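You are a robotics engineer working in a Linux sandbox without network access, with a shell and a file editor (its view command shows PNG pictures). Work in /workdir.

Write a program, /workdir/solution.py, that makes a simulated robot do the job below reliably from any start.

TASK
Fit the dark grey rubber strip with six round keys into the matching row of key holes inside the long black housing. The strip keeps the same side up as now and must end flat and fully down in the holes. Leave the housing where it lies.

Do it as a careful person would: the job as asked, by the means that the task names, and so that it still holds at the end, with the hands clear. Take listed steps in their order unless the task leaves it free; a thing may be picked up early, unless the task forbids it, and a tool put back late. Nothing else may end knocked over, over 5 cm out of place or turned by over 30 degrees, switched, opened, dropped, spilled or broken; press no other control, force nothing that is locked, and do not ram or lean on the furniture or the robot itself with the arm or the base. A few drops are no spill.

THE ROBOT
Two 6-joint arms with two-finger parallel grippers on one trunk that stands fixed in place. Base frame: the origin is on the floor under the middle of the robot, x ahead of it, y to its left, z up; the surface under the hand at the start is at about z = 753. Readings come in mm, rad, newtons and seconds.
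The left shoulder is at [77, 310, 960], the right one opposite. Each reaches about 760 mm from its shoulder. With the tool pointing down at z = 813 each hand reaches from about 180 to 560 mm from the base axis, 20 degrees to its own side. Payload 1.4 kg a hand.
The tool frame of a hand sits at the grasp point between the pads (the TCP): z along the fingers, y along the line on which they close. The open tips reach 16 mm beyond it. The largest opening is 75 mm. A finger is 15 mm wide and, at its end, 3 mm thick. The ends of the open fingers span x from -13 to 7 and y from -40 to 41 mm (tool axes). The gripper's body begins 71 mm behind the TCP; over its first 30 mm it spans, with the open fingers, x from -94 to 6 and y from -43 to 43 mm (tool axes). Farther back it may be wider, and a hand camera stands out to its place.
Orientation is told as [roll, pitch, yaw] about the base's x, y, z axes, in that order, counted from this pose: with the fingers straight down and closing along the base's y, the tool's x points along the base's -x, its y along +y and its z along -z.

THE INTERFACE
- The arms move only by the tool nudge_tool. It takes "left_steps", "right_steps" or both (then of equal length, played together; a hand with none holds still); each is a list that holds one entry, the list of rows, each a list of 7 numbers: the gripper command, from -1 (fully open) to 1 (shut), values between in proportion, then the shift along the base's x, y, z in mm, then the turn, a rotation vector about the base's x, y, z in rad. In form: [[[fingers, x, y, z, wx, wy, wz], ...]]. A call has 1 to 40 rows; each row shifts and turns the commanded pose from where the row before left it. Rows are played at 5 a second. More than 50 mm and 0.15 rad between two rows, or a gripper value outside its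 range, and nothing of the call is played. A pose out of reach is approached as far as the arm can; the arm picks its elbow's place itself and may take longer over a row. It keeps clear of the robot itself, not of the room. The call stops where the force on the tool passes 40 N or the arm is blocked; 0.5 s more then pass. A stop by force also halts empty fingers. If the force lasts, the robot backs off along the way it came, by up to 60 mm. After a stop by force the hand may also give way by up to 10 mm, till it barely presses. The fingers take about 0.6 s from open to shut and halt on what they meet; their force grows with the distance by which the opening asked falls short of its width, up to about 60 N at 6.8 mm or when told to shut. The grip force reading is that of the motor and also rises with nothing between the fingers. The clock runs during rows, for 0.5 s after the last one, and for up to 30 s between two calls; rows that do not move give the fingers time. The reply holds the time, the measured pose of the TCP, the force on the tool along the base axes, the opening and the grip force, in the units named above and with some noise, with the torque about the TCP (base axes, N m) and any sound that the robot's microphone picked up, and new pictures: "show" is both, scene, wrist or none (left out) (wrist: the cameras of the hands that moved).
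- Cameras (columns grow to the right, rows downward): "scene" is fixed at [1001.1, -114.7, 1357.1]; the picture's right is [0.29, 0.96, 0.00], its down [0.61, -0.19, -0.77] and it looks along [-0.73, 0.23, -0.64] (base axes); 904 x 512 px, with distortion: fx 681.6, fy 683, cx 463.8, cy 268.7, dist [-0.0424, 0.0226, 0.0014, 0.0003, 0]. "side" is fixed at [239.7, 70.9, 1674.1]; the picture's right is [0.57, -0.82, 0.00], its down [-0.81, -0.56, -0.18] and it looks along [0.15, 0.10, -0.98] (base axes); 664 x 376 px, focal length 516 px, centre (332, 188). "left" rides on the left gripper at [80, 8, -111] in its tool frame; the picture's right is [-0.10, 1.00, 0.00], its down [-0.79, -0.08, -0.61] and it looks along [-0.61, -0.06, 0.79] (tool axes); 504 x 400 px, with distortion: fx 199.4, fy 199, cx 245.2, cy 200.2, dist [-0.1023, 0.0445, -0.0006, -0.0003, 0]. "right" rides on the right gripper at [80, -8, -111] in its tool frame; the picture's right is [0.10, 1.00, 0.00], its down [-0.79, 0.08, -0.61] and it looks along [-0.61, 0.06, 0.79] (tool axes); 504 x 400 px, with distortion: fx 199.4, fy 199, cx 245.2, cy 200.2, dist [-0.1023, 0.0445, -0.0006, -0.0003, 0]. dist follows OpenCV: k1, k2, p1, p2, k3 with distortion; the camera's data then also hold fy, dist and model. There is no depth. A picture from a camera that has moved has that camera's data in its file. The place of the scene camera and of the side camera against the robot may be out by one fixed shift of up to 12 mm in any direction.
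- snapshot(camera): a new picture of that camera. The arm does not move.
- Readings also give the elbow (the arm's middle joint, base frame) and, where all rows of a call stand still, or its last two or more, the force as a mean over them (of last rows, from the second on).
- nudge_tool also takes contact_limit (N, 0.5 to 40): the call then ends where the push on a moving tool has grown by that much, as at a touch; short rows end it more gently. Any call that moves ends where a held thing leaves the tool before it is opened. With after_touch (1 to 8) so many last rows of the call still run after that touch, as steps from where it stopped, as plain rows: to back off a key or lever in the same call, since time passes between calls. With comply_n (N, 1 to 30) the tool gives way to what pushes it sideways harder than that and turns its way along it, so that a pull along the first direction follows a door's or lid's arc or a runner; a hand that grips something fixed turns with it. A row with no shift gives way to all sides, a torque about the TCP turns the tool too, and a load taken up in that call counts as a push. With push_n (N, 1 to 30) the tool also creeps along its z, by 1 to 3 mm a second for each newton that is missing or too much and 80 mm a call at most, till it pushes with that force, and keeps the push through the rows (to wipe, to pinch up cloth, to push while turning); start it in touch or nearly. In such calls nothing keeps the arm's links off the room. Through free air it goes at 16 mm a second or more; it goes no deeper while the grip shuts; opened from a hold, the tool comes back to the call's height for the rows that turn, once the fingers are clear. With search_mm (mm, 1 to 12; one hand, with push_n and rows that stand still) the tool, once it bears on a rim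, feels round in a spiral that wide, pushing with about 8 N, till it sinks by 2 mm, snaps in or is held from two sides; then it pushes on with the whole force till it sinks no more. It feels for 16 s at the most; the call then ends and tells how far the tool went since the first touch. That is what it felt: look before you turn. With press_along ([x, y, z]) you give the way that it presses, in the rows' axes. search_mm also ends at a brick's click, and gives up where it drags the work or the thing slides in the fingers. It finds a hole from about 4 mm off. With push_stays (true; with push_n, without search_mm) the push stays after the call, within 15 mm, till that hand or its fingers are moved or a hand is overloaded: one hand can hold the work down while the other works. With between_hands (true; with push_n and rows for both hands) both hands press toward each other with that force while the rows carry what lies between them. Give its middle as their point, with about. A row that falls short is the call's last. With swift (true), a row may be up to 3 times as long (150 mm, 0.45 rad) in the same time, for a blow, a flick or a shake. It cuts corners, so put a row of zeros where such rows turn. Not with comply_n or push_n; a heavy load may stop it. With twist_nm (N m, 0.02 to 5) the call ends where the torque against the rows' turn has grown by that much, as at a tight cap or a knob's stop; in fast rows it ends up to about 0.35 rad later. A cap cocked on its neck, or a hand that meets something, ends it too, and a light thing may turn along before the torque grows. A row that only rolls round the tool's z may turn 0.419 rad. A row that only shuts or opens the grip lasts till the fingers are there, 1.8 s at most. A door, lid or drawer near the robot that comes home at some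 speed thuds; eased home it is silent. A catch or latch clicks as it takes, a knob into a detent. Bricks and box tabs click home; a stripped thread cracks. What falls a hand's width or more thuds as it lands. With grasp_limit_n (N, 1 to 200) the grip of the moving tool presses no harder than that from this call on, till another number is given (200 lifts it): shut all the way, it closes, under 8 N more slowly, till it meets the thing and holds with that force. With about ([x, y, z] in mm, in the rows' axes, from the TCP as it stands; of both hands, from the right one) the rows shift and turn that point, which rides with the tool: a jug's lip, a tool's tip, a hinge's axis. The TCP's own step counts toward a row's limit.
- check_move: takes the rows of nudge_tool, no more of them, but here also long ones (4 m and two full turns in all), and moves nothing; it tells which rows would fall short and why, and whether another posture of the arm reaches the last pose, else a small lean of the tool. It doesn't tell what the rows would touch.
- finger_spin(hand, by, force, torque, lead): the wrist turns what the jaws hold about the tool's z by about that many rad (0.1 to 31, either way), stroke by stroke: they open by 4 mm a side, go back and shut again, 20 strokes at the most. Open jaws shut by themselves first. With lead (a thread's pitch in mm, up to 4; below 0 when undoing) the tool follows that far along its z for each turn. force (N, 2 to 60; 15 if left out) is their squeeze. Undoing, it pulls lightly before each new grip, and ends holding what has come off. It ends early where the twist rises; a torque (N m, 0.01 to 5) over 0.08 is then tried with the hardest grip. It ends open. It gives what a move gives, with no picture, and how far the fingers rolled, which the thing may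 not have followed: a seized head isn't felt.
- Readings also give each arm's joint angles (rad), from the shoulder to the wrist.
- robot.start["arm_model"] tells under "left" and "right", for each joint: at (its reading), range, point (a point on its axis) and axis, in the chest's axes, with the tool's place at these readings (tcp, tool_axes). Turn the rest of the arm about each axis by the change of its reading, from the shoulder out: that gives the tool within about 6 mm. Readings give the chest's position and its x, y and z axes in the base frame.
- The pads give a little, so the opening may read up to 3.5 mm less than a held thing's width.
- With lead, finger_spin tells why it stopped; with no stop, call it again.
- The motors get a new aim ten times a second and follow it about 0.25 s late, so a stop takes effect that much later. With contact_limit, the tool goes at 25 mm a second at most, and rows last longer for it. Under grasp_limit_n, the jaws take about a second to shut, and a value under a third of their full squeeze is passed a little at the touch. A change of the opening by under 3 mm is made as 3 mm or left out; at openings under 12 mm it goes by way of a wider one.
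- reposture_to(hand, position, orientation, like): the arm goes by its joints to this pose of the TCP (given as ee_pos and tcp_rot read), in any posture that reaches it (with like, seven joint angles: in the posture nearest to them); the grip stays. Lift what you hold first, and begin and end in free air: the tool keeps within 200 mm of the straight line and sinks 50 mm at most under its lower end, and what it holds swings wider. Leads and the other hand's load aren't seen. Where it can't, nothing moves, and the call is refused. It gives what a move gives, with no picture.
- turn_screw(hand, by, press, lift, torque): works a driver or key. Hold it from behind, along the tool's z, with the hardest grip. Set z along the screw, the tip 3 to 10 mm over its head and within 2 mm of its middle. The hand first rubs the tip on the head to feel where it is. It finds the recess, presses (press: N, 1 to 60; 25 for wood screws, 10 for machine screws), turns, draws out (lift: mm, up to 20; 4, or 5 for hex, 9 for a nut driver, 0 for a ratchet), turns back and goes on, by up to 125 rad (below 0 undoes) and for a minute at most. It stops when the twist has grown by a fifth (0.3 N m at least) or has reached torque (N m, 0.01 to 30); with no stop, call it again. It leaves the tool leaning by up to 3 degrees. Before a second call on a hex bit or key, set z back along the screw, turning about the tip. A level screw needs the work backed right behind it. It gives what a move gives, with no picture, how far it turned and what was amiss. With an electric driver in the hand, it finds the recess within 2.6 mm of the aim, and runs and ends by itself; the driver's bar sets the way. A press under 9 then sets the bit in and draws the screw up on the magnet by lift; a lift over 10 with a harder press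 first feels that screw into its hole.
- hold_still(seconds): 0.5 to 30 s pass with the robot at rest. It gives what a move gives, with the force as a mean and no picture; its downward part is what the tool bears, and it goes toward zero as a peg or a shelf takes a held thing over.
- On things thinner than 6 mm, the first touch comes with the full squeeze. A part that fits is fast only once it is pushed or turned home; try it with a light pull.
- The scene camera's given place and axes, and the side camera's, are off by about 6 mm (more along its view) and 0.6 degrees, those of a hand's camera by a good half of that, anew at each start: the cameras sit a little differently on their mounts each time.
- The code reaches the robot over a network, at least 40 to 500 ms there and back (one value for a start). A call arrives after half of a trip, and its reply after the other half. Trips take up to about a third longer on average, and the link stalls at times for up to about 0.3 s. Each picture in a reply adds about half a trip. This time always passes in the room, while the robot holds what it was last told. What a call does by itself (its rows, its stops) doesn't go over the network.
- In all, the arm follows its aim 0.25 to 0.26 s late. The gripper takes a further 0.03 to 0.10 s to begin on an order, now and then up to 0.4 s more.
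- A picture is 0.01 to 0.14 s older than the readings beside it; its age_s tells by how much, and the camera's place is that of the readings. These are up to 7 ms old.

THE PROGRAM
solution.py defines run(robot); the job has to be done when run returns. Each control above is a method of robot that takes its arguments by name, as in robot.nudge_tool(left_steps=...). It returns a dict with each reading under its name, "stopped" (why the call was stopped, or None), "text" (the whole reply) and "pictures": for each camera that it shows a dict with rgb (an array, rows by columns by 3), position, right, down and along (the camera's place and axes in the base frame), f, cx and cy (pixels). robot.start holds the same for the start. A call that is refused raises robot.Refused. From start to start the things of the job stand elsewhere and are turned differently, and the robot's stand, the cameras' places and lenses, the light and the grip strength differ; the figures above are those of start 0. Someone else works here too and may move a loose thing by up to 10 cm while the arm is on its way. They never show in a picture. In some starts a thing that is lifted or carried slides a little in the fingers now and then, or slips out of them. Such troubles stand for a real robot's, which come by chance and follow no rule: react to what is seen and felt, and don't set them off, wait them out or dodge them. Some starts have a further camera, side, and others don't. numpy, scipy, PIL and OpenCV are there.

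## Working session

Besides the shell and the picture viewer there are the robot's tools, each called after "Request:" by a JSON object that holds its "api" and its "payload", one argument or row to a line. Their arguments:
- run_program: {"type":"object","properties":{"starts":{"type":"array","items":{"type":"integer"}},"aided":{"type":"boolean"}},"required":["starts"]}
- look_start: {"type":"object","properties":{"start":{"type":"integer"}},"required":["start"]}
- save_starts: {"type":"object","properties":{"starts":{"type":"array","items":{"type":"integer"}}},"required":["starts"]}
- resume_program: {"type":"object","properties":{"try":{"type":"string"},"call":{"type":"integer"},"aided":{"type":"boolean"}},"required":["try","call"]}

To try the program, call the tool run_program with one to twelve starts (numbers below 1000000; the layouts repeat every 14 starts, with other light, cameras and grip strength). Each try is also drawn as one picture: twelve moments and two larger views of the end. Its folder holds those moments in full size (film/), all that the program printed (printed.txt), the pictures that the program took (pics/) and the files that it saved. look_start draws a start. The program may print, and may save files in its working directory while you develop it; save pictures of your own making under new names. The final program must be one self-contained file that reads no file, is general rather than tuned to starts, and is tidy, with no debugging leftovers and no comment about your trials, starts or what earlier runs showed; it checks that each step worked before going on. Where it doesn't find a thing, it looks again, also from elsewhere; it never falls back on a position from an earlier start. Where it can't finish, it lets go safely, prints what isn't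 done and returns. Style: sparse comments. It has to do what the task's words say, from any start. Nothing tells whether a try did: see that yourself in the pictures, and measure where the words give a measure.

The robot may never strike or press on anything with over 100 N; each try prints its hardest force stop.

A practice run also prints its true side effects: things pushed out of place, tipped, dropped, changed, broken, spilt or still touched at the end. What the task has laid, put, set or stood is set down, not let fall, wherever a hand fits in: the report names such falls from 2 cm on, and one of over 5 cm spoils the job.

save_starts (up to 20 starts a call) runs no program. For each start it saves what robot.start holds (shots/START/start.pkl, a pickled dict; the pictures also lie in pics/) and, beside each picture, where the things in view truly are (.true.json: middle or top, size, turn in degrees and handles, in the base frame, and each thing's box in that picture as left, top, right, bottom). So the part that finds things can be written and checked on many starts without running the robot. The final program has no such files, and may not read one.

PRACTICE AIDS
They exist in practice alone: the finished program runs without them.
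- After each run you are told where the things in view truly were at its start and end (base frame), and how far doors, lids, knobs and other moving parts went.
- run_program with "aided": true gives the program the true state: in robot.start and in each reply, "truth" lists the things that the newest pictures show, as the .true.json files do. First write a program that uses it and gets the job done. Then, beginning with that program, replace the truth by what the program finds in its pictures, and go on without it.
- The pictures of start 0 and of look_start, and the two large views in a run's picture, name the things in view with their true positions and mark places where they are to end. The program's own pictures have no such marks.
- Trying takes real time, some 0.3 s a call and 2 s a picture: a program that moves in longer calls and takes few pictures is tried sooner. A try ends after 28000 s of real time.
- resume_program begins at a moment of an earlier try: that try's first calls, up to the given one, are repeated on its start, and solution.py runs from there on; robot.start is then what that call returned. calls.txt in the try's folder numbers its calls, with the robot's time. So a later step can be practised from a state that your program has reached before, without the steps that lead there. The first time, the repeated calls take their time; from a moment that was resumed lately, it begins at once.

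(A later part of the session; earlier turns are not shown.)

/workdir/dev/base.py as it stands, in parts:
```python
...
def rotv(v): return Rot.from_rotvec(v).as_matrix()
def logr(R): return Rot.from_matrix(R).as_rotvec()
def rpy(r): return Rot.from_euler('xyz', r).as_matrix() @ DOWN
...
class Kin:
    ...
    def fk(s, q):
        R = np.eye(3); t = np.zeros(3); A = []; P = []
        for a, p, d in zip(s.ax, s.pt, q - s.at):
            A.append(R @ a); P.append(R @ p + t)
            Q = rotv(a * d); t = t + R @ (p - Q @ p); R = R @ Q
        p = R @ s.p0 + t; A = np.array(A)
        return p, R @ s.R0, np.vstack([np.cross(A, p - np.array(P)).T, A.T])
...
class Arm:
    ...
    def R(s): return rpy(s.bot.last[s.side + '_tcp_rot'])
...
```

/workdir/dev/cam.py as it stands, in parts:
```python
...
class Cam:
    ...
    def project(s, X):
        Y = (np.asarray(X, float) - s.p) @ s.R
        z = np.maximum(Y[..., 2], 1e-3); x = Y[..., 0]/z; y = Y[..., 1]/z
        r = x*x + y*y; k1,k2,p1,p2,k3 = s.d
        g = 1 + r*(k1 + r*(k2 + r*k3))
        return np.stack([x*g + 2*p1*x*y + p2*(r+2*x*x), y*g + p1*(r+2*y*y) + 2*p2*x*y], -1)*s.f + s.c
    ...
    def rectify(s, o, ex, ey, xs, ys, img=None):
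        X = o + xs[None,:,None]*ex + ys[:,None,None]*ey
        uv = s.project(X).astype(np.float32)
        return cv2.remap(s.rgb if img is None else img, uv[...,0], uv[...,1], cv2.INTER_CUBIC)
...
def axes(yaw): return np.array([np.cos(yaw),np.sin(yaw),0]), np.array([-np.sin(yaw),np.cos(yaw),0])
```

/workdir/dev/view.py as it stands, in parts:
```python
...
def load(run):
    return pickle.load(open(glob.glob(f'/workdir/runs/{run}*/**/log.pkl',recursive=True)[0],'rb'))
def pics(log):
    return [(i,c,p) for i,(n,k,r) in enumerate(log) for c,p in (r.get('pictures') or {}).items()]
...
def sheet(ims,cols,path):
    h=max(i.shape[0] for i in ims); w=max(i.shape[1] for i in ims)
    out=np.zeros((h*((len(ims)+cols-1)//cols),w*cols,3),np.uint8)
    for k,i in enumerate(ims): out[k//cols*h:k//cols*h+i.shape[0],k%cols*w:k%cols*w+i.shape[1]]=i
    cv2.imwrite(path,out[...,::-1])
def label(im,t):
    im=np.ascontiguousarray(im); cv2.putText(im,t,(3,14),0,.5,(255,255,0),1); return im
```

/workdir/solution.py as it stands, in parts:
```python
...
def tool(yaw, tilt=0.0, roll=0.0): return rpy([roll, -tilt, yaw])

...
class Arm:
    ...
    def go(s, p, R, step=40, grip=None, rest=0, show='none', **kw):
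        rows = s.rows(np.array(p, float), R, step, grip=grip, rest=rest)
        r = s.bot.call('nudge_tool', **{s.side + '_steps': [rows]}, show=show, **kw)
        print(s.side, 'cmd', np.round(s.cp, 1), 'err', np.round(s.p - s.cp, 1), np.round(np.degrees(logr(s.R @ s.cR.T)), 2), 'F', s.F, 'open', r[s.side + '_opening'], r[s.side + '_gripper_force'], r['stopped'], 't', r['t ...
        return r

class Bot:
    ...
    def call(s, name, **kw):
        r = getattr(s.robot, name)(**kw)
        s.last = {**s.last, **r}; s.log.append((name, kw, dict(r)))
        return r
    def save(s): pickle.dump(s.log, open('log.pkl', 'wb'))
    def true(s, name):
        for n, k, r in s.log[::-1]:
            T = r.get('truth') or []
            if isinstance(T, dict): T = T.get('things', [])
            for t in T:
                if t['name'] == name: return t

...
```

View /tmp/a.png

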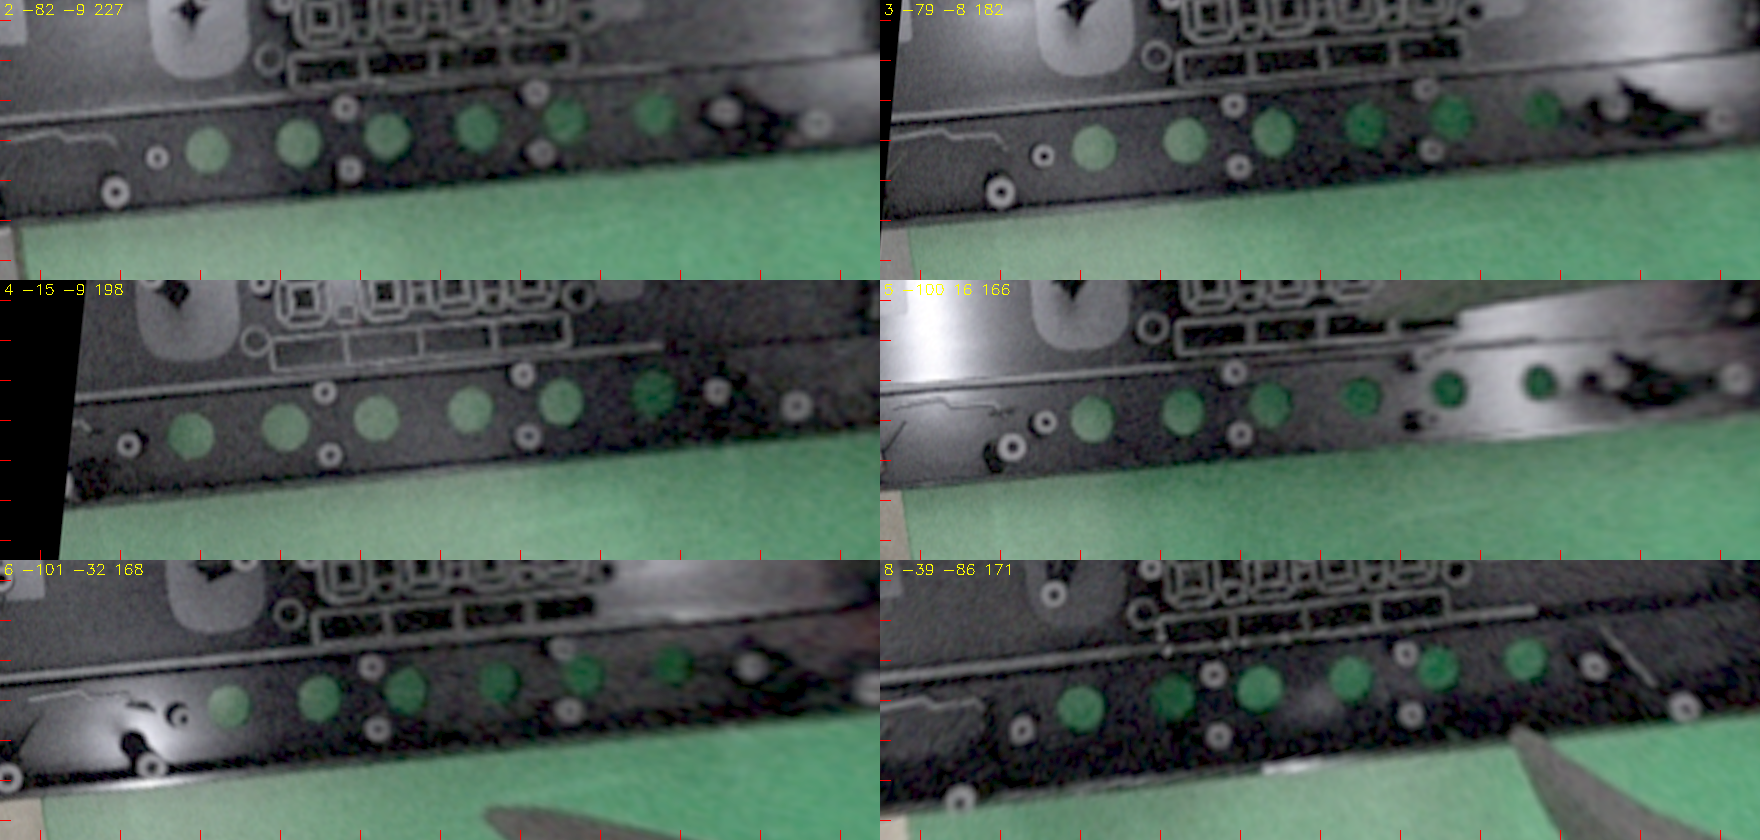

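```bash
cd /workdir/dev; cat > m2.py <<'EOF'
from cam import *; from view import *
from scipy.optimize import least_squares
import copy
L=load('002'); P={(i,c):p for i,c,p in pics(L)}
ex,ey=axes(np.radians(4)); o=np.array([392,-78,755.])
N=None
obs={2:[(208,150),(298,143),(386,135),(478,128),(564,120),(654,113),(157,157),(345,107),(349,169),(536,92),(540,153),(724,109),(115,191),(817,122)],
3:[(1094,147),(1185,140),(1273,132),(1365,124),(1452,116),(1542,108),(1043,155),(1233,104),(1238,166),(1426,89),(1432,150),(1615,105),(1001,191),(1722,119)],
4:[(191,436),(285,427),(376,418),(470,410),(561,401),(653,393),(128,444),(324,392),(330,454),(523,374),(528,436),(717,391),N,(796,405)],
5:[(1092,418),(1183,412),(1270,404),(1360,396),(1449,388),(1540,382),(1045,421),(1234,372),(1240,433),N,N,N,(1011,446),(1735,379)],
6:[(229,706),(319,698),(406,690),(499,682),(584,674),(673,666),N,(371,666),(377,728),(561,648),(569,711),(750,665),(151,767),N],
8:[(1080,707),(1172,697),(1259,688),(1350,678),(1437,668),(1525,659),(1021,729),(1213,674),(1218,736),(1405,652),(1411,714),(1594,666),(959,799),(1684,707)]}
cams={i:Cam(P[i,'right']) for i in obs}; O=[]
for k,(i,l) in enumerate(obs.items()):
    for j,p in enumerate(l):
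        if p: O.append((k,j,cams[i].project(o+ex*((p[0]-880*(k%2))/4-110)+ey*((p[1]-280*(k//2))/4-35))))
B=np.array([ex,ey,[0,0,1]]).T
def unpack(x):
    pts=np.zeros((14,3)); pts[:6,0]=x[:6]; pts[6:]=x[6:30].reshape(8,3)
    cs=[]
    G=rotv(x[30:33])
    for k,c in enumerate(cams.values()):
        c=copy.copy(c); d=x[36+6*k:42+6*k]
        c.p=B.T@(c.p+c.R@x[33:36]+d[:3]-o); c.R=B.T@rotv(d[3:])@c.R@G; cs.append(c)
    return pts,cs
def res(x):
    pts,cs=unpack(x)
    r=[(cs[k].project(pts[j])-uv)/.25 for k,j,uv in O]
    d=x[36:].reshape(-1,6)
    return np.r_[np.ravel(r),x[:6].mean()*10,x[30:33]/.1,x[33:36]/10,(d[:,:3]/3).ravel(),(d[:,3:]/.015).ravel()]
x=np.zeros(72); x[:6]=np.linspace(-56,56,6); x[6:30]=np.ravel([(-70,0,6),(-23,-8,6),(-23,8,6),(23,-8,6),(23,8,6),(70,0,6),(-80,6,20),(80,6,20)])
s=least_squares(res,x,loss='soft_l1'); pts,cs=unpack(s.x)
np.set_printoptions(precision=2,suppress=True)
print(pts,np.diff(pts[:6,0]),np.degrees(s.x[30:33]),s.x[33:36]); d=s.x[36:].reshape(-1,6); print(np.c_[d[:,:3],np.degrees(d[:,3:])], s.fun[:2*len(O)].std()*.25)
pickle.dump(cs,open('cs.pkl','wb'))
import PIL
rows=[]
for c in cs:
    ys=np.arange(-62,30,.0625)
    im=c.rectify(np.zeros(3),np.eye(3)[1],np.eye(3)[0],ys,np.arange(-66,-30,.33))
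    im=gam(im,.5); im=np.vstack([im,np.repeat(im.mean(0)[None],30,0).astype(np.uint8)])
    for y in range(-60,31,5): cv2.line(im,(int((y+62)*16),130),(int((y+62)*16),140),(255,0,0) if y else (255,255,0))
    rows.append(label(im,f'{c.p.round()}'))
sheet(rows,1,'/tmp/a.png')
EOF
python3 m2.py
```

```text
[[-55.49   0.     0.  ]
 [-33.18   0.     0.  ]
 [-11.5    0.     0.  ]
 [ 11.27   0.     0.  ]
 [ 33.17   0.     0.  ]
 [ 55.74   0.     0.  ]
 [-68.53   0.18   6.84]
 [-22.95  -7.74   6.32]
 [-23.01   6.77   6.69]
 [ 23.65  -7.59   5.37]
 [ 23.39   6.99   6.27]
 [ 69.17   0.39   5.64]
 [-79.33   5.94  21.65]
 [ 79.92   4.19  19.88]] [22.31 21.68 22.77 21.9  22.57] [-1.51  2.98 -3.92] [-4.24 -4.9   3.77]
[[-0.3   0.07 -0.02 -0.17  0.04 -0.17]
 [-0.76 -0.53  0.03  0.31  0.14 -0.03]
 [ 0.93  0.96 -3.08  0.19 -0.56  0.36]
 [-1.09  0.13  0.99  0.27  0.37 -0.15]
 [-1.89 -0.96 -0.48  0.36 -0.1   0.02]
 [ 0.9   2.73  1.02 -0.36 -1.49  0.03]] 0.1209137893608479
```

View /tmp/a.png

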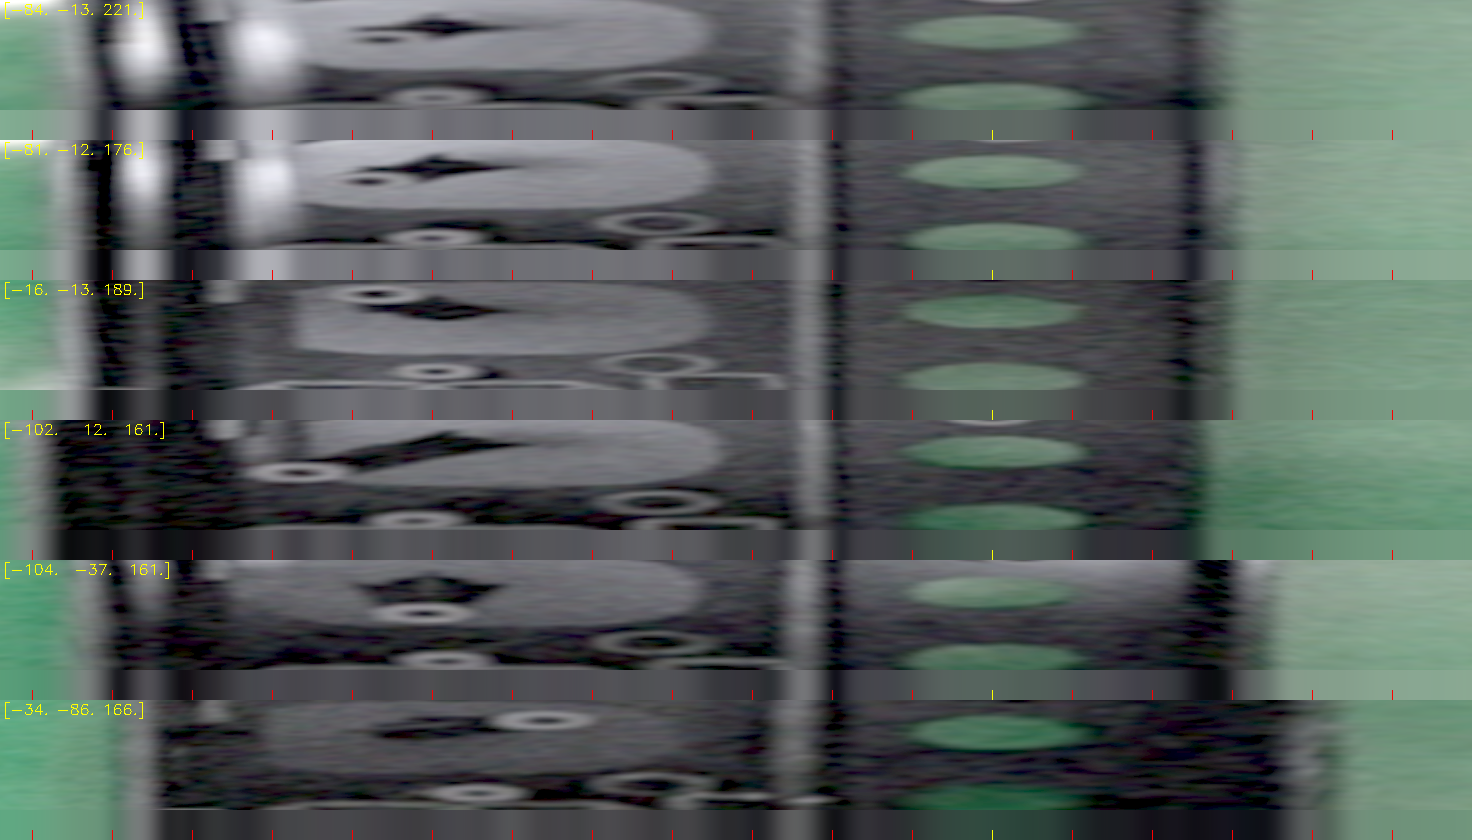

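```bash
cd /workdir/dev; cat > vis0.py <<'EOF'

from scipy.optimize import least_squares
from scipy import ndimage as ni
import copy
KEYS = np.array([-55.6, -33.2, -11.4, 11.4, 33.2, 55.6])
EX, EY, EZ = np.eye(3)
class Cam:
    def __init__(s, pic):
        s.rgb = pic['rgb']; s.p = np.array(pic['position'], float)
        u,_,v = np.linalg.svd(np.array([pic['right'], pic['down'], pic['along']], float).T); s.R = u@v
        s.f = np.array([pic['f'], pic.get('fy', pic['f'])]); s.c = np.array([pic['cx'], pic['cy']])
        s.d = np.array(pic.get('dist', [0]*5), float)
        im = s.rgb.astype(np.float32)
        s.grey = np.sqrt(im.mean(2) + 4)
        s.green = (im[..., 1] - (im[..., 0] + im[..., 2]) / 2) / np.sqrt(im.mean(2) + 10)
    def project(s, X):
        Y = (np.asarray(X, float) - s.p) @ s.R
        z = np.maximum(Y[..., 2], 1e-3); x = Y[..., 0]/z; y = Y[..., 1]/z
        r = x*x + y*y; k1,k2,p1,p2,k3 = s.d
        g = 1 + r*(k1 + r*(k2 + r*k3))
        return np.stack([x*g + 2*p1*x*y + p2*(r+2*x*x), y*g + p1*(r+2*y*y) + 2*p2*x*y], -1)*s.f + s.c
    def rectify(s, img, o, ex, ey, xs, ys):
        X = o + xs[None,:,None]*ex + ys[:,None,None]*ey
        uv = s.project(X).astype(np.float32)
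        return cv2.remap(img, uv[...,0], uv[...,1], cv2.INTER_CUBIC, borderMode=cv2.BORDER_REPLICATE)

def radial(r, v, size, px, blur):
    n = int(size / px); a = np.arange(-n, n + 1) * px
    return cv2.GaussianBlur(np.interp(np.hypot(*np.meshgrid(a, a)), r, v).astype(np.float32), (0, 0), blur / px)
SHAPE = {'key': ('grey', [0, 2.6, 4.0, 4.9, 5.3], [1, 1, -1, -1, 0], 6.3),
         'hole': ('green', [0, 5.3, 5.7], [1, 1, 0], 8.0),
         'post': ('grey', [0, .9, 1.2, 2.4, 2.7], [0, 0, 1, 1, 0], 3.8)}
def response(c, kind, o, ex, ey, hx, hy, px):
    ch, r, v, size = SHAPE[kind]
    T = radial(r, v, size, px, 0.7); n = len(T) // 2
    xs = np.arange(-int(hx / px) - n, int(hx / px) + n + 1) * px; ys = np.arange(-int(hy / px) - n, int(hy / px) + n + 1) * px
    return cv2.matchTemplate(c.rectify(getattr(c, ch), o, ex, ey, xs, ys), T, cv2.TM_CCOEFF_NORMED), xs[n:-n], ys[n:-n]
def spot(c, kind, o, R, reach=2.5):
    m, xs, ys = response(c, kind, o, R[:, 0], R[:, 1], reach, reach, 0.25)
    j, i = np.unravel_index(m.argmax(), m.shape)
    if not (0 < i < len(xs) - 1 and 0 < j < len(ys) - 1): return None, 0
    dx = (m[j, i+1] - m[j, i-1]) / (2 * (2*m[j, i] - m[j, i+1] - m[j, i-1]) + 1e-9)
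    dy = (m[j+1, i] - m[j-1, i]) / (2 * (2*m[j, i] - m[j+1, i] - m[j-1, i]) + 1e-9)
    return c.project(o + R[:, 0] * (xs[i] + dx * .25) + R[:, 1] * (ys[j] + dy * .25)), m[j, i]
def find_row(c, kind, o, half=110, floor=0.5):
    m, xs, ys = response(c, kind, o, EX, EY, half, half, 0.7)
    j, i = np.nonzero((m == ni.maximum_filter(m, 13)) & (m > floor))
    k = np.argsort(-m[j, i])[:60]; j, i = j[k], i[k]
    P = np.c_[xs[i], ys[j]]; w = m[j, i]; best = (0, None)
    for a in range(len(P)):
        for b in range(a):
            d = P[b] - P[a]; l = np.linalg.norm(d)
            for u in range(6):
                for v in range(u + 3, 6):
                    sc = l / (KEYS[v] - KEYS[u])
                    if abs(sc - 1) > .15: continue
                    Q = P[a] + np.outer(KEYS - KEYS[u], d / l * sc)
                    D = np.linalg.norm(Q[:, None] - P[None], axis=2)
                    s = (w[D.argmin(1)] * np.clip(1.2 - D.min(1) / 4, 0, 1)).sum()
                    if s > best[0]: best = (s, Q, P[D.argmin(1)], D.min(1) < 3)
    if best[0] < 2: return None
    s, Q, P, ok = best
    X = o + np.c_[P, np.zeros(6)]
    d = Q[-1] - Q[0]
    yaw = np.arctan2(d[1], d[0])
    return s, o + np.r_[Q.mean(0), 0], rotv(EZ * yaw), [(KEYS[k] * EX, c.project(X[k])) for k in range(6) if ok[k]]
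def pnp(c, obs, p, R, up=EZ, sig=0.05):
    X = np.array([o[0] for o in obs]); uv = np.array([o[1] for o in obs])
    def res(x):
        Q = rotv(x[3:]) @ R
        return np.r_[(c.project(X @ Q.T + p + x[:3]) - uv).ravel() / 0.2, (Q[:, 2] - up) / sig]
    s = least_squares(res, np.zeros(6), loss='soft_l1', x_scale=[1, 1, 1, .01, .01, .01])
    return p + s.x[:3], rotv(s.x[3:]) @ R, s.fun[:-3].reshape(-1, 2) * 0.2
STRIP = [('key', k * EX) for k in KEYS]
POSTS = [(-68.8, 0.2, 6.2), (-23.2, -7.4, 6.2), (-23.2, 7.0, 6.2), (23.2, -7.4, 6.2), (23.2, 7.0, 6.2), (68.8, 0.2, 6.2)]
HOLES = [('hole', k * EX) for k in KEYS] + [('post', np.array(p)) for p in POSTS]
def refine(c, model, p, R, up=EZ, sig=0.05):
    for reach in (3, 1.5):
        obs = []
        for kind, X in model:
            uv, q = spot(c, kind, p + R @ X, R, reach)
            if q > 0.6: obs.append((X, uv, q))
        if len(obs) < 3: return None
        p, R, e = pnp(c, obs, p, R, up, sig)
    return p, R, obs, e
def locate(c, kind, o, up=EZ, sig=0.05):
    f = find_row(c, kind, np.array(o, float))
    if f is None: return None
    p, R, e = pnp(c, f[3], f[1], f[2], up, 0.02)
    return refine(c, STRIP if kind == 'key' else HOLES, p, R, up, sig)
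EOF
cat base.py vis0.py > lib.py; cat > t1.py <<'EOF'
from lib import *; from view import *
np.set_printoptions(precision=2,suppress=True,linewidth=200)
L=load('002')
for i,cn,p in pics(L):
    c=Cam(p)
    for kind,o in (('hole',[392,-78,757]),('key',[392,53,762])):
        f=locate(c,kind,o)
        if f: print(i,cn,kind,f[0],np.degrees(Rot.from_matrix(f[1]).as_euler('xyz')),len(f[2]),f[3].std().round(2),np.array([o[2] for o in f[2]]), f[3][:6,1] if cn=='left' else '')
EOF
time python3 t1.py
```

```text
0 scene hole [390.27 -71.82 775.34] [-1.74 -1.43  3.95] 10 0.16 [0.9  0.93 0.94 0.97 0.97 0.97 0.62 0.72 0.9  0.71] 
0 scene key [393.28  55.43 781.1 ] [  0.07   2.64 131.1 ] 6 0.08 [0.76 0.73 0.75 0.72 0.75 0.78] 
0 right hole [390.26 -86.85 752.12] [ 0.31  1.59 -0.92] 12 0.13 [0.89 0.92 0.91 0.89 0.9  0.92 0.86 0.9  0.88 0.75 0.81 0.91] 
0 right key [398.06  40.84 762.02] [ -0.    -0.48 -56.72] 6 0.05 [0.68 0.75 0.73 0.71 0.66 0.72] 
0 left hole [395.15 -86.93 769.96] [-0.96 -2.78  6.11] 10 0.23 [0.6  0.76 0.65 0.62 0.71 0.69 0.87 0.82 0.89 0.79] [-0.05  0.27  0.04 -0.14  0.09  0.01]
0 left key [390.75  46.6  772.53] [  0.03   1.91 131.57] 6 0.07 [0.71 0.8  0.83 0.83 0.83 0.84] [ 0.01 -0.14  0.08  0.11 -0.05 -0.02]
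0 side hole [385.26 -75.68 757.76] [  -0.03    1.97 -175.68] 10 0.25 [0.93 0.91 0.91 0.93 0.93 0.94 0.94 0.95 0.94 0.95] 
0 side key [383.84  55.   765.19] [  0.02   1.51 129.84] 6 0.08 [0.83 0.84 0.81 0.83 0.83 0.8 ] 
2 right hole [389.06 -80.45 759.16] [ 1.67  1.86 -0.69] 12 0.14 [0.96 0.94 0.93 0.95 0.96 0.95 0.96 0.95 0.96 0.94 0.89 0.9 ] 
2 right key [398.88  48.26 765.14] [  0.     0.64 -55.54] 6 0.06 [0.7  0.78 0.79 0.8  0.82 0.84] 
3 right hole [390.82 -81.05 758.55] [ 0.94  1.76 -0.76] 12 0.18 [0.97 0.97 0.96 0.95 0.97 0.93 0.83 0.94 0.96 0.9  0.91 0.73] 
3 right key [400.99  48.2  763.98] [  0.03   1.48 -55.28] 6 0.11 [0.69 0.74 0.78 0.74 0.81 0.78] 
4 right hole [387.77 -80.13 763.41] [ -2.42  -2.26 178.84] 12 0.39 [0.95 0.95 0.96 0.96 0.97 0.97 0.96 0.92 0.92 0.93 0.89 0.91] 
4 right key [399.52  48.19 766.56] [ -0.    -0.47 124.45] 6 0.07 [0.81 0.79 0.77 0.8  0.72 0.7 ] 
5 right hole [390.66 -82.73 756.29] [ -0.78  -0.95 179.55] 10 0.42 [0.8  0.88 0.94 0.96 0.95 0.96 0.65 0.94 0.91 0.85] 
5 right key [398.75  46.09 764.65] [  0.     0.38 -56.59] 5 0.04 [0.66 0.73 0.74 0.75 0.66] 
6 right hole [394.05 -81.77 757.43] [ -3.6   -1.56 179.18] 11 0.24 [0.93 0.95 0.95 0.96 0.95 0.97 0.91 0.94 0.89 0.95 0.95] 
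6 right key [403.54  47.17 763.73] [ -0.06  -1.8  124.71] 6 0.06 [0.65 0.67 0.7  0.74 0.69 0.68] 
7 right hole [392.87 -84.96 754.29] [ -2.07  -2.42 179.12] 9 0.36 [0.81 0.9  0.88 0.88 0.91 0.86 0.76 0.82 0.73] 
7 right key [375.06  80.65 763.61] [ -0.    -0.62 121.4 ] 3 0.02 [0.61 0.71 0.62] 
8 right hole [388.47 -83.57 757.37] [ 0.5   2.39 -1.06] 12 0.15 [0.97 0.96 0.97 0.97 0.97 0.97 0.95 0.95 0.96 0.89 0.95 0.91] 
8 right key [399.06  41.16 764.55] [  0.01   1.06 -55.9 ] 6 0.07 [0.65 0.72 0.71 0.68 0.73 0.76] 
9 right hole [392.83 -85.9  757.32] [ -2.2   -2.01 179.02] 10 0.17 [0.74 0.93 0.93 0.95 0.96 0.93 0.85 0.86 0.97 0.93] 
9 right key [404.36  45.39 761.29] [ -0.    -0.29 -56.31] 4 0.07 [0.75 0.74 0.76 0.77] 
10 right hole [388.91 -80.59 757.23] [ 2.22  1.56 -0.62] 12 0.13 [0.95 0.94 0.94 0.94 0.95 0.95 0.95 0.94 0.93 0.89 0.92 0.9 ] 
10 right key [398.08  48.23 764.88] [  0.02   1.21 -55.28] 6 0.09 [0.79 0.81 0.78 0.8  0.81 0.84] 
12 left key [386.6   49.91 770.99] [  0.04   2.31 131.63] 6 0.04 [0.84 0.85 0.85 0.85 0.85 0.86] [-0.02 -0.04  0.1  -0.   -0.01 -0.01]
13 left key [384.92  49.46 771.51] [ -0.02  -1.76 -48.3 ] 6 0.06 [0.82 0.8  0.82 0.81 0.75 0.86] [ 0.01 -0.07  0.06  0.07 -0.11  0.02]
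14 left hole [305.32 -98.81 749.7 ] [-1.61  9.4  75.91] 3 0.35 [0.8  0.72 0.73] [ 0.01 -0.03  0.02]
14 left key [384.14  49.19 771.49] [ -0.02  -1.88 -48.3 ] 6 0.09 [0.8  0.79 0.82 0.77 0.75 0.84] [-0.01 -0.03  0.12 -0.01 -0.12  0.06]
15 left key [386.67  41.1  771.74] [  0.03   2.06 131.43] 6 0.68 [0.62 0.64 0.69 0.81 0.73 0.76] [ 0.65 -0.21 -0.26  0.15 -0.13  0.12]
16 left key [385.53  49.12 771.69] [ -0.04  -2.28 -48.42] 6 0.05 [0.83 0.83 0.83 0.81 0.84 0.85] [ 0.02 -0.05 -0.    0.08  0.   -0.04]
17 scene hole [390.49 -71.72 775.73] [-0.92 -1.58  4.  ] 9 0.16 [0.88 0.92 0.94 0.96 0.96 0.96 0.7  0.86 0.71] 
17 scene key [386.88  57.05 768.62] [  0.    -0.07 -49.72] 4 0.29 [0.71 0.71 0.71 0.75] 
17 left hole [ 360.54 -170.23  763.73] [-0.   -0.29  0.41] 3 0.03 [0.67 0.65 0.65] [ 0.04 -0.05  0.01]
17 left key [356.35  81.59 767.03] [  0.24   4.13 131.73] 4 0.06 [0.84 0.84 0.81 0.81] [-0.09  0.07  0.07 -0.06]
real	0m3.076s
user	0m2.699s
sys	0m0.281s
```

```bash
cd /workdir/dev; cat > e2.py <<'EOF'

def run(robot):
    np.set_printoptions(precision=2, suppress=True, linewidth=200)
    b = Bot(robot)
    try:
        S = b.true('silicone key strip')
        s = np.array(S['centre']); sy = np.radians((S['yaw'] + 90) % 180 - 90)
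        L, R = b.left, b.right
        R.go([300, -250, 950], tool(0))
        L.go([s[0], s[1], 850], tool(0, .2), rest=2)
        p0 = L.cp.copy()
        for ax in (EX, EY, EZ):
            for d in [1, 2, 3, 4, 5, 6, 8, 10, 12, 14, 15, 16, 15, 13, 11, 9, 7, 5, 3, 2, 1, 0]:
                L.go(p0 + ax * d, L.cR)
        b.call('hold_still', seconds=3); print(L.p)
        r = L.go([s[0], s[1], 805], tool(sy), rest=2, show='wrist', grip=0.1)
        f = locate(Cam(r['pictures']['left']), 'key', s + 10 * EZ)
        print(f[0], np.degrees(Rot.from_matrix(f[1]).as_euler('xyz')))
    finally:
        b.save()
EOF
cat lib.py e2.py > ../solution.py
```

```text
(no output)
```

Request:
{"api": "run_program", "payload": {
  "starts": [2],
  "aided": true
}}

```text
start 2: the program ran to its end; ended at 65 s after 70 calls; force stops 0; side effects: none; picture: runs/005_start2/film.png
truly, at the start (base frame, mm): silicone key strip middle [392.0, 53.0, 757.0], turned -49.0 degrees; key holes top [392.0, -78.0, 755.0], turned 4.0 degrees; inspection stamp middle [350.0, 185.0, 792.0], turned 0.0 degrees; ink pad middle [485.0, 192.0, 761.0], turned -90.0 degrees; panel housing middle [394.0, -99.0, 768.0], turned 4.0 degrees; lot card middle [316.0, -250.0, 761.0], turned -90.0 degrees; key strip tray middle [440.0, -250.0, 771.0], turned -92.0 degrees; circuit board middle [364.0, -407.0, 793.0], turned -135.0 degrees; circuit board middle [411.0, -396.0, 765.0], turned -149.0 degrees; circuit board middle [379.0, -399.0, 766.0], turned -105.0 degrees; circuit board middle [366.0, -426.0, 783.0], turned -93.0 degrees; circuit board middle [423.0, -404.0, 784.0], turned -115.0 degrees; circuit board middle [446.0, -401.0, 772.0], turned 94.0 degrees;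 green tested bin middle [650.0, 20.0, 783.0], turned -91.0 degrees; circuit board middle [651.0, 20.0, 762.0], turned -3.0 degrees; circuit board middle [393.0, -449.0, 774.0], turned -126.0 degrees
truly, at the end (base frame, mm): silicone key strip middle [392.0, 53.0, 757.0], turned -49.0 degrees; key holes top [392.0, -78.0, 755.0], turned 4.0 degrees; inspection stamp middle [350.0, 185.0, 792.0], turned 0.0 degrees; ink pad middle [485.0, 192.0, 761.0], turned -90.0 degrees; panel housing middle [394.0, -99.0, 768.0], turned 4.0 degrees; lot card middle [316.0, -250.0, 761.0], turned -90.0 degrees; key strip tray middle [440.0, -250.0, 771.0], turned -92.0 degrees; circuit board middle [364.0, -407.0, 793.0], turned -135.0 degrees; circuit board middle [366.0, -426.0, 783.0], turned -93.0 degrees; circuit board middle [379.0, -399.0, 766.0], turned -105.0 degrees; circuit board middle [411.0, -396.0, 765.0], turned -149.0 degrees; green tested bin middle [650.0, 20.0, 783.0], turned -91.0 degrees; circuit board middle [423.0, -404.0, 784.0], turned -115.0 degrees; circuit board middle [651.0, 20.0, 762.0], turned -3.0 degrees; circuit board middle [446.0, -401.0, 772.0], turned 94.0 degrees; circuit board middle [393.0, -449.0, 774.0], turned -126.0 degrees
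. 852.] err [0.7 1.7 1.5] [-0.22 -0.17 -0.28] F [-3.1  3.1 -0.5] open 75.0 0.0 None t 41.8
left cmd [392.  53. 853.] err [0.5 0.8 1.5] [-0.22 -0.17 -0.16] F [-3.9  3.4 -1.2] open 75.0 0.0 None t 42.6
left cmd [392.  53. 854.] err [0.1 1.2 0.5] [-0.17 -0.06 -0.15] F [-6.   5.  -0.7] open 75.0 0.1 None t 43.4
left cmd [392.  53. 855.] err [-0.4  0.6  0.4] [-0.17 -0.06 -0.15] F [-3.6  4.1 -1.1] open 75.0 0.0 None t 44.3
left cmd [392.  53. 856.] err [-0.8  0.8 -0.5] [-0.11  0.06 -0.25] F [-2.9  2.6 -0.6] open 75.0 0.0 None t 45.1
left cmd [392.  53. 858.] err [-0.6  0.8 -0.9] [ 0.    0.17 -0.23] F [-4.   4.4 -0.9] open 75.0 0.1 None t 45.9
left cmd [392.  53. 860.] err [-0.9  1.2 -2. ] [ 0.11  0.23 -0.21] F [-2.8  2.5 -1. ] open 75.0 0.1 None t 46.8
left cmd [392.  53. 862.] err [-1.3  1.2 -3. ] [ 0.17  0.46 -0.14] F [-4.7  5.1 -1.1] open 75.0 0.0 None t 47.6
left cmd [392.  53. 864.] err [-0.9  0.8 -3.3] [ 0.06  0.34 -0.16] F [-3.6  2.2 -2.2] open 75.0 0.1 None t 48.4
left cmd [392.  53. 865.] err [-0.7  0.9 -4.2] [ 0.06  0.34 -0.16] F [-1.4  1.  -0.6] open 75.0 0.0 None t 49.3
left cmd [392.  53. 866.] err [-0.9  1.4 -4.5] [ 0.17  0.57 -0.14] F [-1.7  1.  -1.8] open 75.0 0.1 None t 50.1
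left cmd [392.  53. 865.] err [-0.8  1.4 -3.4] [ 0.17  0.46 -0.14] F [-2.2  1.  -1.2] open 75.0 0.0 None t 50.9
left cmd [392.  53. 863.] err [-0.9  1.1 -1.5] [ 0.17  0.46 -0.14] F [-2.2  1.6 -0.2] open 75.0 0.0 None t 51.8
left cmd [392.  53. 861.] err [-0.2  0.5  0.3] [ 0.06  0.34 -0.1 ] F [-0.6 -0.1  0.4] open 75.0 0.0 None t 52.6
left cmd [392.  53. 859.] err [ 0.7 -0.2  2.3] [-0.11  0.06 -0.14] F [ 0.2 -0.4  0.5] open 75.0 0.1 None t 53.4
left cmd [392.  53. 857.] err [ 0.8 -0.3  2.7] [-0.17 -0.06 -0.15] F [ 1.8 -0.6  0.8] open 75.0 0.1 None t 54.3
left cmd [392.  53. 855.] err [ 1.2 -0.6  3.6] [-0.34 -0.17 -0.07] F [ 0.1 -0.4  2.1] open 75.0 0.0 None t 55.1
left cmd [392.  53. 853.] err [ 1.1 -0.8  4.7] [-0.34 -0.23 -0.07] F [ 2.5 -0.2  2. ] open 75.0 0.1 None t 56.0
left cmd [392.  53. 852.] err [ 1.6 -0.7  5.6] [-0.39 -0.34 -0.08] F [ 0.2 -0.6  2.9] open 75.0 0.1 None t 56.8
left cmd [392.  53. 851.] err [ 1.4 -0.3  5.8] [-0.39 -0.23 -0.08] F [ 0.4 -0.5  1. ] open 75.0 0.1 None t 57.6
left cmd [392.  53. 850.] err [ 1.  -0.4  5.3] [-0.39 -0.23 -0.08] F [-1.  -0.1  1.9] open 75.0 0.1 None t 58.5
[392.9  52.7 855.1]
left cmd [392.  53. 805.] err [1.8 1.  3.3] [-0.04 -0.57  0.59] F [-3.8  3.6  0.4] open 33.4 0.1 None t 64.5
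[383.96  48.44 771.21] [  0.04   2.25 131.65]
```

```bash
cd /workdir/dev; cat > fr.py <<'EOF'
from lib import *; from view import *
np.set_printoptions(precision=1,suppress=True,linewidth=200)
L=load('005'); k=Kin(L[0][2],'left'); r=L[0][2]
cp=np.array(r['left_ee_pos']); cR=rpy(r['left_tcp_rot'])
def ik(p,R,q):
    for i in range(8):
        pp,RR,J=k.fk(q); q=q+np.linalg.solve(J,np.r_[p-pp,logr(R@RR.T)])
    return q
prev=None
for n,kw,r in L[1:]:
    if 'left_steps' not in kw: continue
    for row in kw['left_steps'][0]:
        cp=cp+row[1:4]; cR=rotv(row[4:])@cR
    q=np.array(r['left_joint angles'])[k.idx]; p=np.array(r['left_ee_pos']); R=rpy(r['left_tcp_rot'])
    qm=ik(p,R,q); qc=ik(cp,cR,q)
    if prev is None: prev=qm; print('model err',k.fk(q)[0]-p)
    J=k.fk(q)[2]; tau=J.T@np.r_[np.array(r['left_force'])/1000,r['left_torque']]
    print(cp,p-cp,'e',(qc-qm)*1000,'q',(qm-prev)*1000,'tau',np.round(tau*10,1))
EOF
python3 fr.py | head -50
```

```text
model err [ 0.1 -0.2  0.3]
[392.  53. 850.] [-1.2  1.7  2.8] e [ 2.7 10.5 -5.5 -5.   3.5  4.6] q [0. 0. 0. 0. 0. 0.] tau [-3.8  5.4 14.  10.3  1.5 -1.9]
[393.  53. 850.] [-1.5  1.1  2.6] e [ 0.9 10.5 -6.4 -3.7  2.4  0.9] q [ 0.4  3.  -4.   0.5  1.   2.3] tau [-4.2  6.3 19.3 14.8  1.9 -2.3]
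[394.  53. 850.] [-1.6  0.9  3.2] e [ 0.2 13.1 -8.1 -2.4  1.9  0.5] q [-0.3  3.4 -7.1  0.9  1.2  1.3] tau [ 1.2  7.2 17.9 12.8 -0.7 -0.9]
[395.  53. 850.] [-1.5  1.2  2.2] e [ 0.8  9.7 -6.7 -3.4  1.2 -1.2] q [ -2.3   9.8 -13.4   3.6   1.7   1.7] tau [-2.6  5.3 18.1 14.   1.2 -1.5]
[396.  53. 850.] [-0.9 -0.3  2.3] e [-0.6  9.  -5.3  0.5  2.5 -2.1] q [ -2.2  13.5 -19.8   1.5   0.1   1.2] tau [ 2.9  7.1 16.5 11.6 -0.7 -1. ]
[397.  53. 850.] [-1.9 -0.3  2.3] e [ -2.   12.  -10.2   2.3   2.3  -3.5] q [ -2.2  13.5 -19.8   1.5   0.1   1.2] tau [ 0.8  5.9 15.7 11.2 -0.3 -1.3]
[398.  53. 850.] [-1.3 -0.3  2.5] e [-1.6 12.  -9.3  3.   1.  -3.9] q [ -3.9  16.6 -25.7   2.6   1.2   0.3] tau [ 0.8  8.7 19.8 13.4 -0.5 -0.7]
[400.  53. 850.] [-1.4 -1.2  3.1] e [-2.8 12.  -7.1  1.6  2.3 -5.9] q [ -5.4  22.6 -38.    7.6  -0.6  -0.3] tau [ 1.1  3.8 13.   9.7 -0.4 -0.8]
[402.  53. 850.] [-2.1 -0.8  2.6] e [-3.2 11.9 -9.   0.9  2.  -5.6] q [ -7.8  28.9 -46.2  12.   -0.6  -3.3] tau [-3.5 12.4 21.8 13.4  1.2 -0.6]
[404.  53. 850.] [-1.8 -1.7  3.1] e [-5.4 12.6 -8.2  2.4 -0.7 -7.4] q [ -8.2  34.4 -57.3  14.3   1.6  -4.2] tau [ 4.3  6.6 17.4 12.7 -1.7 -0.6]
[406.  53. 850.] [-1.6 -0.8  2.4] e [-2.9 11.7 -9.6  3.2  0.5 -7.1] q [-13.4  41.5 -66.2  17.3  -0.1  -7.1] tau [-3.6  3.3 14.7 11.8  1.2 -1.1]
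[407.  53. 850.] [-1.3 -1.   2.9] e [-2.9 10.9 -6.3  0.7  0.7 -6.1] q [-14.7  45.4 -74.8  21.7  -0.5  -9.4] tau [ 1.8 10.9 19.  11.7 -0.6 -0.2]
[408.  53. 850.] [-1.3 -1.4  2. ] e [-4.1 10.5 -9.4  5.8 -0.6 -7.1] q [-14.8  49.  -76.9  18.6   0.6  -9.7] tau [ 2.5  8.5 18.2 12.4 -0.9 -0.9]
[407.  53. 850.] [-0.2 -1.3  2.1] e [-2.4  7.4 -3.8  3.5 -0.3 -5.5] q [-15.1  48.9 -77.3  19.    0.6 -10. ] tau [ 1.   0.9  5.   4.2 -0.9  0.6]
[405.  53. 850.] [ 1.6 -1.6  2.2] e [-0.6  1.2  6.9 -0.9 -0.  -3.7] q [-14.3  48.9 -77.6  19.5   0.7  -9.2] tau [ 1.   2.4  4.7  3.  -0.7  0.3]
[403.  53. 850.] [ 1.5 -0.5  0. ] e [ 1.3 -6.6 10.9 -5.2  0.5 -0.8] q [-13.6  50.4 -71.3  20.1   0.7  -9.5] tau [ 1.5  3.3  6.1  3.9 -0.5  0.1]
[401.  53. 850.] [ 1.7 -0.3 -1.2] e [  2.  -11.5  14.1  -6.8   0.9   1.5] q [-11.6  49.2 -64.2  17.9   0.6  -9.1] tau [ -1.4  -6.7 -14.1  -9.6   0.7   1.1]
[399.  53. 850.] [ 0.5  1.5 -4.2] e [  3.8 -15.4   8.1  -5.1   1.4   4.3] q [-10.7  47.  -48.1  12.5   0.6  -9.2] tau [ -2.4  -5.2 -22.7 -18.1   1.    1.8]
[397.  53. 850.] [ 0.3  1.9 -4.8] e [  4.1 -17.2   8.4  -6.4   1.1   5.3] q [ -8.3  42.7 -38.5  10.2   1.3  -7.5] tau [ -0.7  -6.  -23.  -18.    0.5   1.3]
[395.  53. 850.] [ 0.6  2.  -4.9] e [  5.4 -16.9   7.5  -4.3   3.    6.7] q [ -6.8  36.4 -27.6   4.6  -0.1  -6.2] tau [ -4.1  -8.6 -28.2 -21.8   1.8   2. ]
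[394.  53. 850.] [ 0.3  1.7 -4.7] e [  3.8 -17.5   9.2  -6.8   1.1   5. ] q [ -3.9  34.  -24.4   5.3   2.   -3.1] tau [ -1.4  -3.9 -14.9 -11.8   0.8   0.5]
[393.  53. 850.] [-0.1  1.1 -4.1] e [  2.7 -15.8   8.8  -6.9   2.9   6. ] q [ -1.4  29.3 -19.1   3.6   0.4  -2.8] tau [  0.2  -2.5 -11.6  -9.3  -0.2   0.9]
[392.  53. 850.] [-0.8  2.  -4.2] e [  3.5 -11.8   1.8  -3.8   3.1   6.8] q [-0.8 22.3 -7.3 -1.2  0.5 -2.2] tau [ -0.3  -7.2 -19.8 -14.3   0.4   0.7]
[392.  54. 850.] [-0.6  1.5 -3.7] e [  2.8 -12.9   5.6  -6.6   2.9   6.1] q [-2.  21.1 -7.4 -0.   0.3 -3.4] tau [  0.1  -3.4 -14.  -11.    0.4   0.6]
[392.  55. 850.] [-0.5  0.7 -3.8] e [  1.4 -15.1   8.8  -8.    2.4   2.7] q [-2.6 21.1 -7.  -0.3  0.5 -2. ] tau [ -2.1  -3.6 -12.2  -9.1   0.7   0.6]
[392.  56. 850.] [-0.5 -0.2 -4. ] e [ -0.3 -17.4  11.7  -8.8   2.1   1. ] q [-2.8 21.2 -6.2 -1.1  0.5 -2.2] tau [ -0.2  -4.3 -13.1  -9.7  -0.2   1.2]
[392.  57. 850.] [-0.6  0.  -4. ] e [ -0.1 -16.6  10.4  -8.4   2.    0.3] q [-5.  18.2 -1.4 -3.2  0.3 -3.4] tau [ -0.2  -3.7 -15.3 -12.2   0.    1.1]
[392.  58. 850.] [-0.7 -0.5 -3.3] e [ -1.4 -15.8  12.  -10.1   1.2  -1. ] q [-5.6 15.2  0.7 -3.1  0.8 -4. ] tau [  1.7  -5.5 -18.6 -14.4  -1.    1.7]
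[392.  59. 850.] [-0.8 -1.2 -3.9] e [ -2.6 -18.5  13.9 -10.5   1.3  -4.3] q [-6.3 15.8  2.3 -4.2  0.4 -2.7] tau [  0.3  -3.7 -13.6 -10.6  -0.1   1.3]
[392.  61. 850.] [-1.2 -1.1 -3. ] e [ -3.2 -15.2  12.2 -11.3   0.5  -4.8] q [-9.6  8.  11.1 -6.6  0.5 -6.1] tau [  3.7  -8.8 -18.7 -12.4  -1.6   1.8]
[392.  63. 850.] [-1.7 -0.6 -4.2] e [ -3.3 -15.9   8.3  -8.9  -0.9  -7.1] q [-13.4   4.5  22.  -12.1   1.3  -7.7] tau [  1.   -3.7 -15.1 -11.7  -0.9   1.9]
[392.  65. 850.] [-2.1 -0.4 -3.9] e [ -3.1 -12.1   3.3  -5.6   0.3  -5.6] q [-17.6  -3.6  33.9 -18.5  -0.6 -13.1] tau [  2.7  -7.9 -23.2 -16.8  -1.4   2.6]
[392.  67. 850.] [-0.9 -0.7 -4.1] e [ -2.8 -17.6  11.4  -9.3  -1.4  -5.4] q [-22.   -2.4  32.8 -18.    0.4 -17.2] tau [  4.4  -3.3 -14.6 -11.6  -2.    2.1]
[392.  68. 850.] [-1.1 -0.1 -3.9] e [ -1.9 -15.5   8.7  -8.6  -1.3  -4.5] q [-24.9  -6.6  38.8 -20.1  -0.  -20.1] tau [ -0.6  -4.1 -13.5 -10.    0.4   2. ]
[392.  69. 850.] [-1.3 -0.8 -3.9] e [ -3.5 -16.3  10.1  -9.3  -1.5  -6.1] q [-25.2  -7.8  40.8 -20.9  -0.1 -20.5] tau [  2.   -4.1 -16.6 -12.7  -1.1   1.9]
[392.  68. 850.] [-1.4  0.2 -4.1] e [ -1.7 -14.2   5.8  -7.   -1.2  -4.3] q [-25.1  -7.9  41.7 -21.8  -0.  -20.3] tau [ 2.9 -0.9 -5.6 -4.6 -1.   1.2]
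[392.  66. 850.] [-1.6  1.6 -4. ] e [  0.8 -10.5   0.3  -4.7  -0.7  -0.8] q [-23.6  -7.3  40.4 -21.    0.  -19.8] tau [-1.7  5.1  4.2  1.   0.8 -0.3]
[392.  64. 850.] [-2.1  2.7 -3.9] e [ 2.  -5.8 -7.  -1.  -0.7  2.5] q [-20.8  -7.8  40.8 -21.6   0.7 -19.2] tau [-3.7  4.7  4.7  1.7  1.7 -0.8]
[392.  62. 850.] [ 0.1  2.2 -1.4] e [ 3.8 -1.6 -3.2  0.7 -0.7  5.3] q [-18.6  -7.7  30.  -20.2   1.4 -18. ] tau [-4.5  1.7  6.6  5.3  1.8 -1.8]
[392.  60. 850.] [0.2 1.5 0.1] e [ 2.9  3.5 -5.3  3.2  0.2  5. ] q [-13.8  -8.5  25.1 -19.5   1.1 -13.9] tau [ 0.3  7.6 15.2  9.9 -0.1 -1.1]
[392.  58. 850.] [-0.4  2.6  0.6] e [  4.2   8.4 -11.2   4.4   0.6   7.3] q [-11.2  -9.   23.8 -17.5   1.4 -12.3] tau [-1.   3.7 11.5  8.5  0.4 -1.5]
[392.  56. 850.] [0.7 1.9 2.1] e [ 5.   9.8 -7.3  3.9  2.2  7.6] q [ -8.1  -6.   12.7 -13.8   0.4  -8.7] tau [-1.   3.5 13.4 10.2  1.  -1.4]
[392.  55. 850.] [0.3 2.2 2.3] e [ 5.  11.9 -9.9  4.4  2.2  7.6] q [ -6.2  -5.9  11.7 -12.6   0.8  -6.8] tau [-2.   7.5 18.8 13.1  1.2 -1.9]
[392.  54. 850.] [-0.9  1.5  2.2] e [  2.2  13.1 -12.2   4.4   2.2   4.7] q [ -1.4  -4.8  10.4 -11.    1.   -2. ] tau [-2.7  6.3 14.7 10.1  1.5 -1.9]
[392.  53. 850.] [0.6 1.7 2.8] e [ 4.7 11.1 -6.6  2.6  3.2  9.3] q [-2.  -0.6  1.1 -7.6  0.3 -4.7] tau [-2.9  7.1 16.  10.9  1.  -2.2]
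[392.  53. 851.] [0.6 1.7 1.9] e [ 4.7 10.  -8.5  5.7  3.2  9.3] q [-2.  -0.7  0.9 -7.3  0.3 -4.7] tau [-6.2  4.9 15.5 11.6  2.7 -2.2]
[392.  53. 852.] [0.7 1.7 1.5] e [ 4.7  7.9 -6.8  4.6  3.   9.2] q [-2.1  0.1 -3.  -2.9  0.6 -4.6] tau [-2.2  6.7 15.3 10.7  1.1 -1.8]
[392.  53. 853.] [0.5 0.8 1.5] e [ 2.8  6.5 -4.4  3.3  2.3  5.3] q [-0.1  0.3 -7.5  1.9  1.2 -0.7] tau [-1.5  9.9 19.3 12.4  0.8 -1.6]
[392.  53. 854.] [0.1 1.2 0.5] e [ 3.1  5.3 -6.7  4.5  2.7  5.4] q [-0.4  0.2 -7.3  4.1  0.8 -0.8] tau [-1.8 10.7 26.6 18.8  0.6 -2.2]Exception ignored on flushing sys.stdout:
BrokenPipeError: [Errno 32] Broken pipe
```

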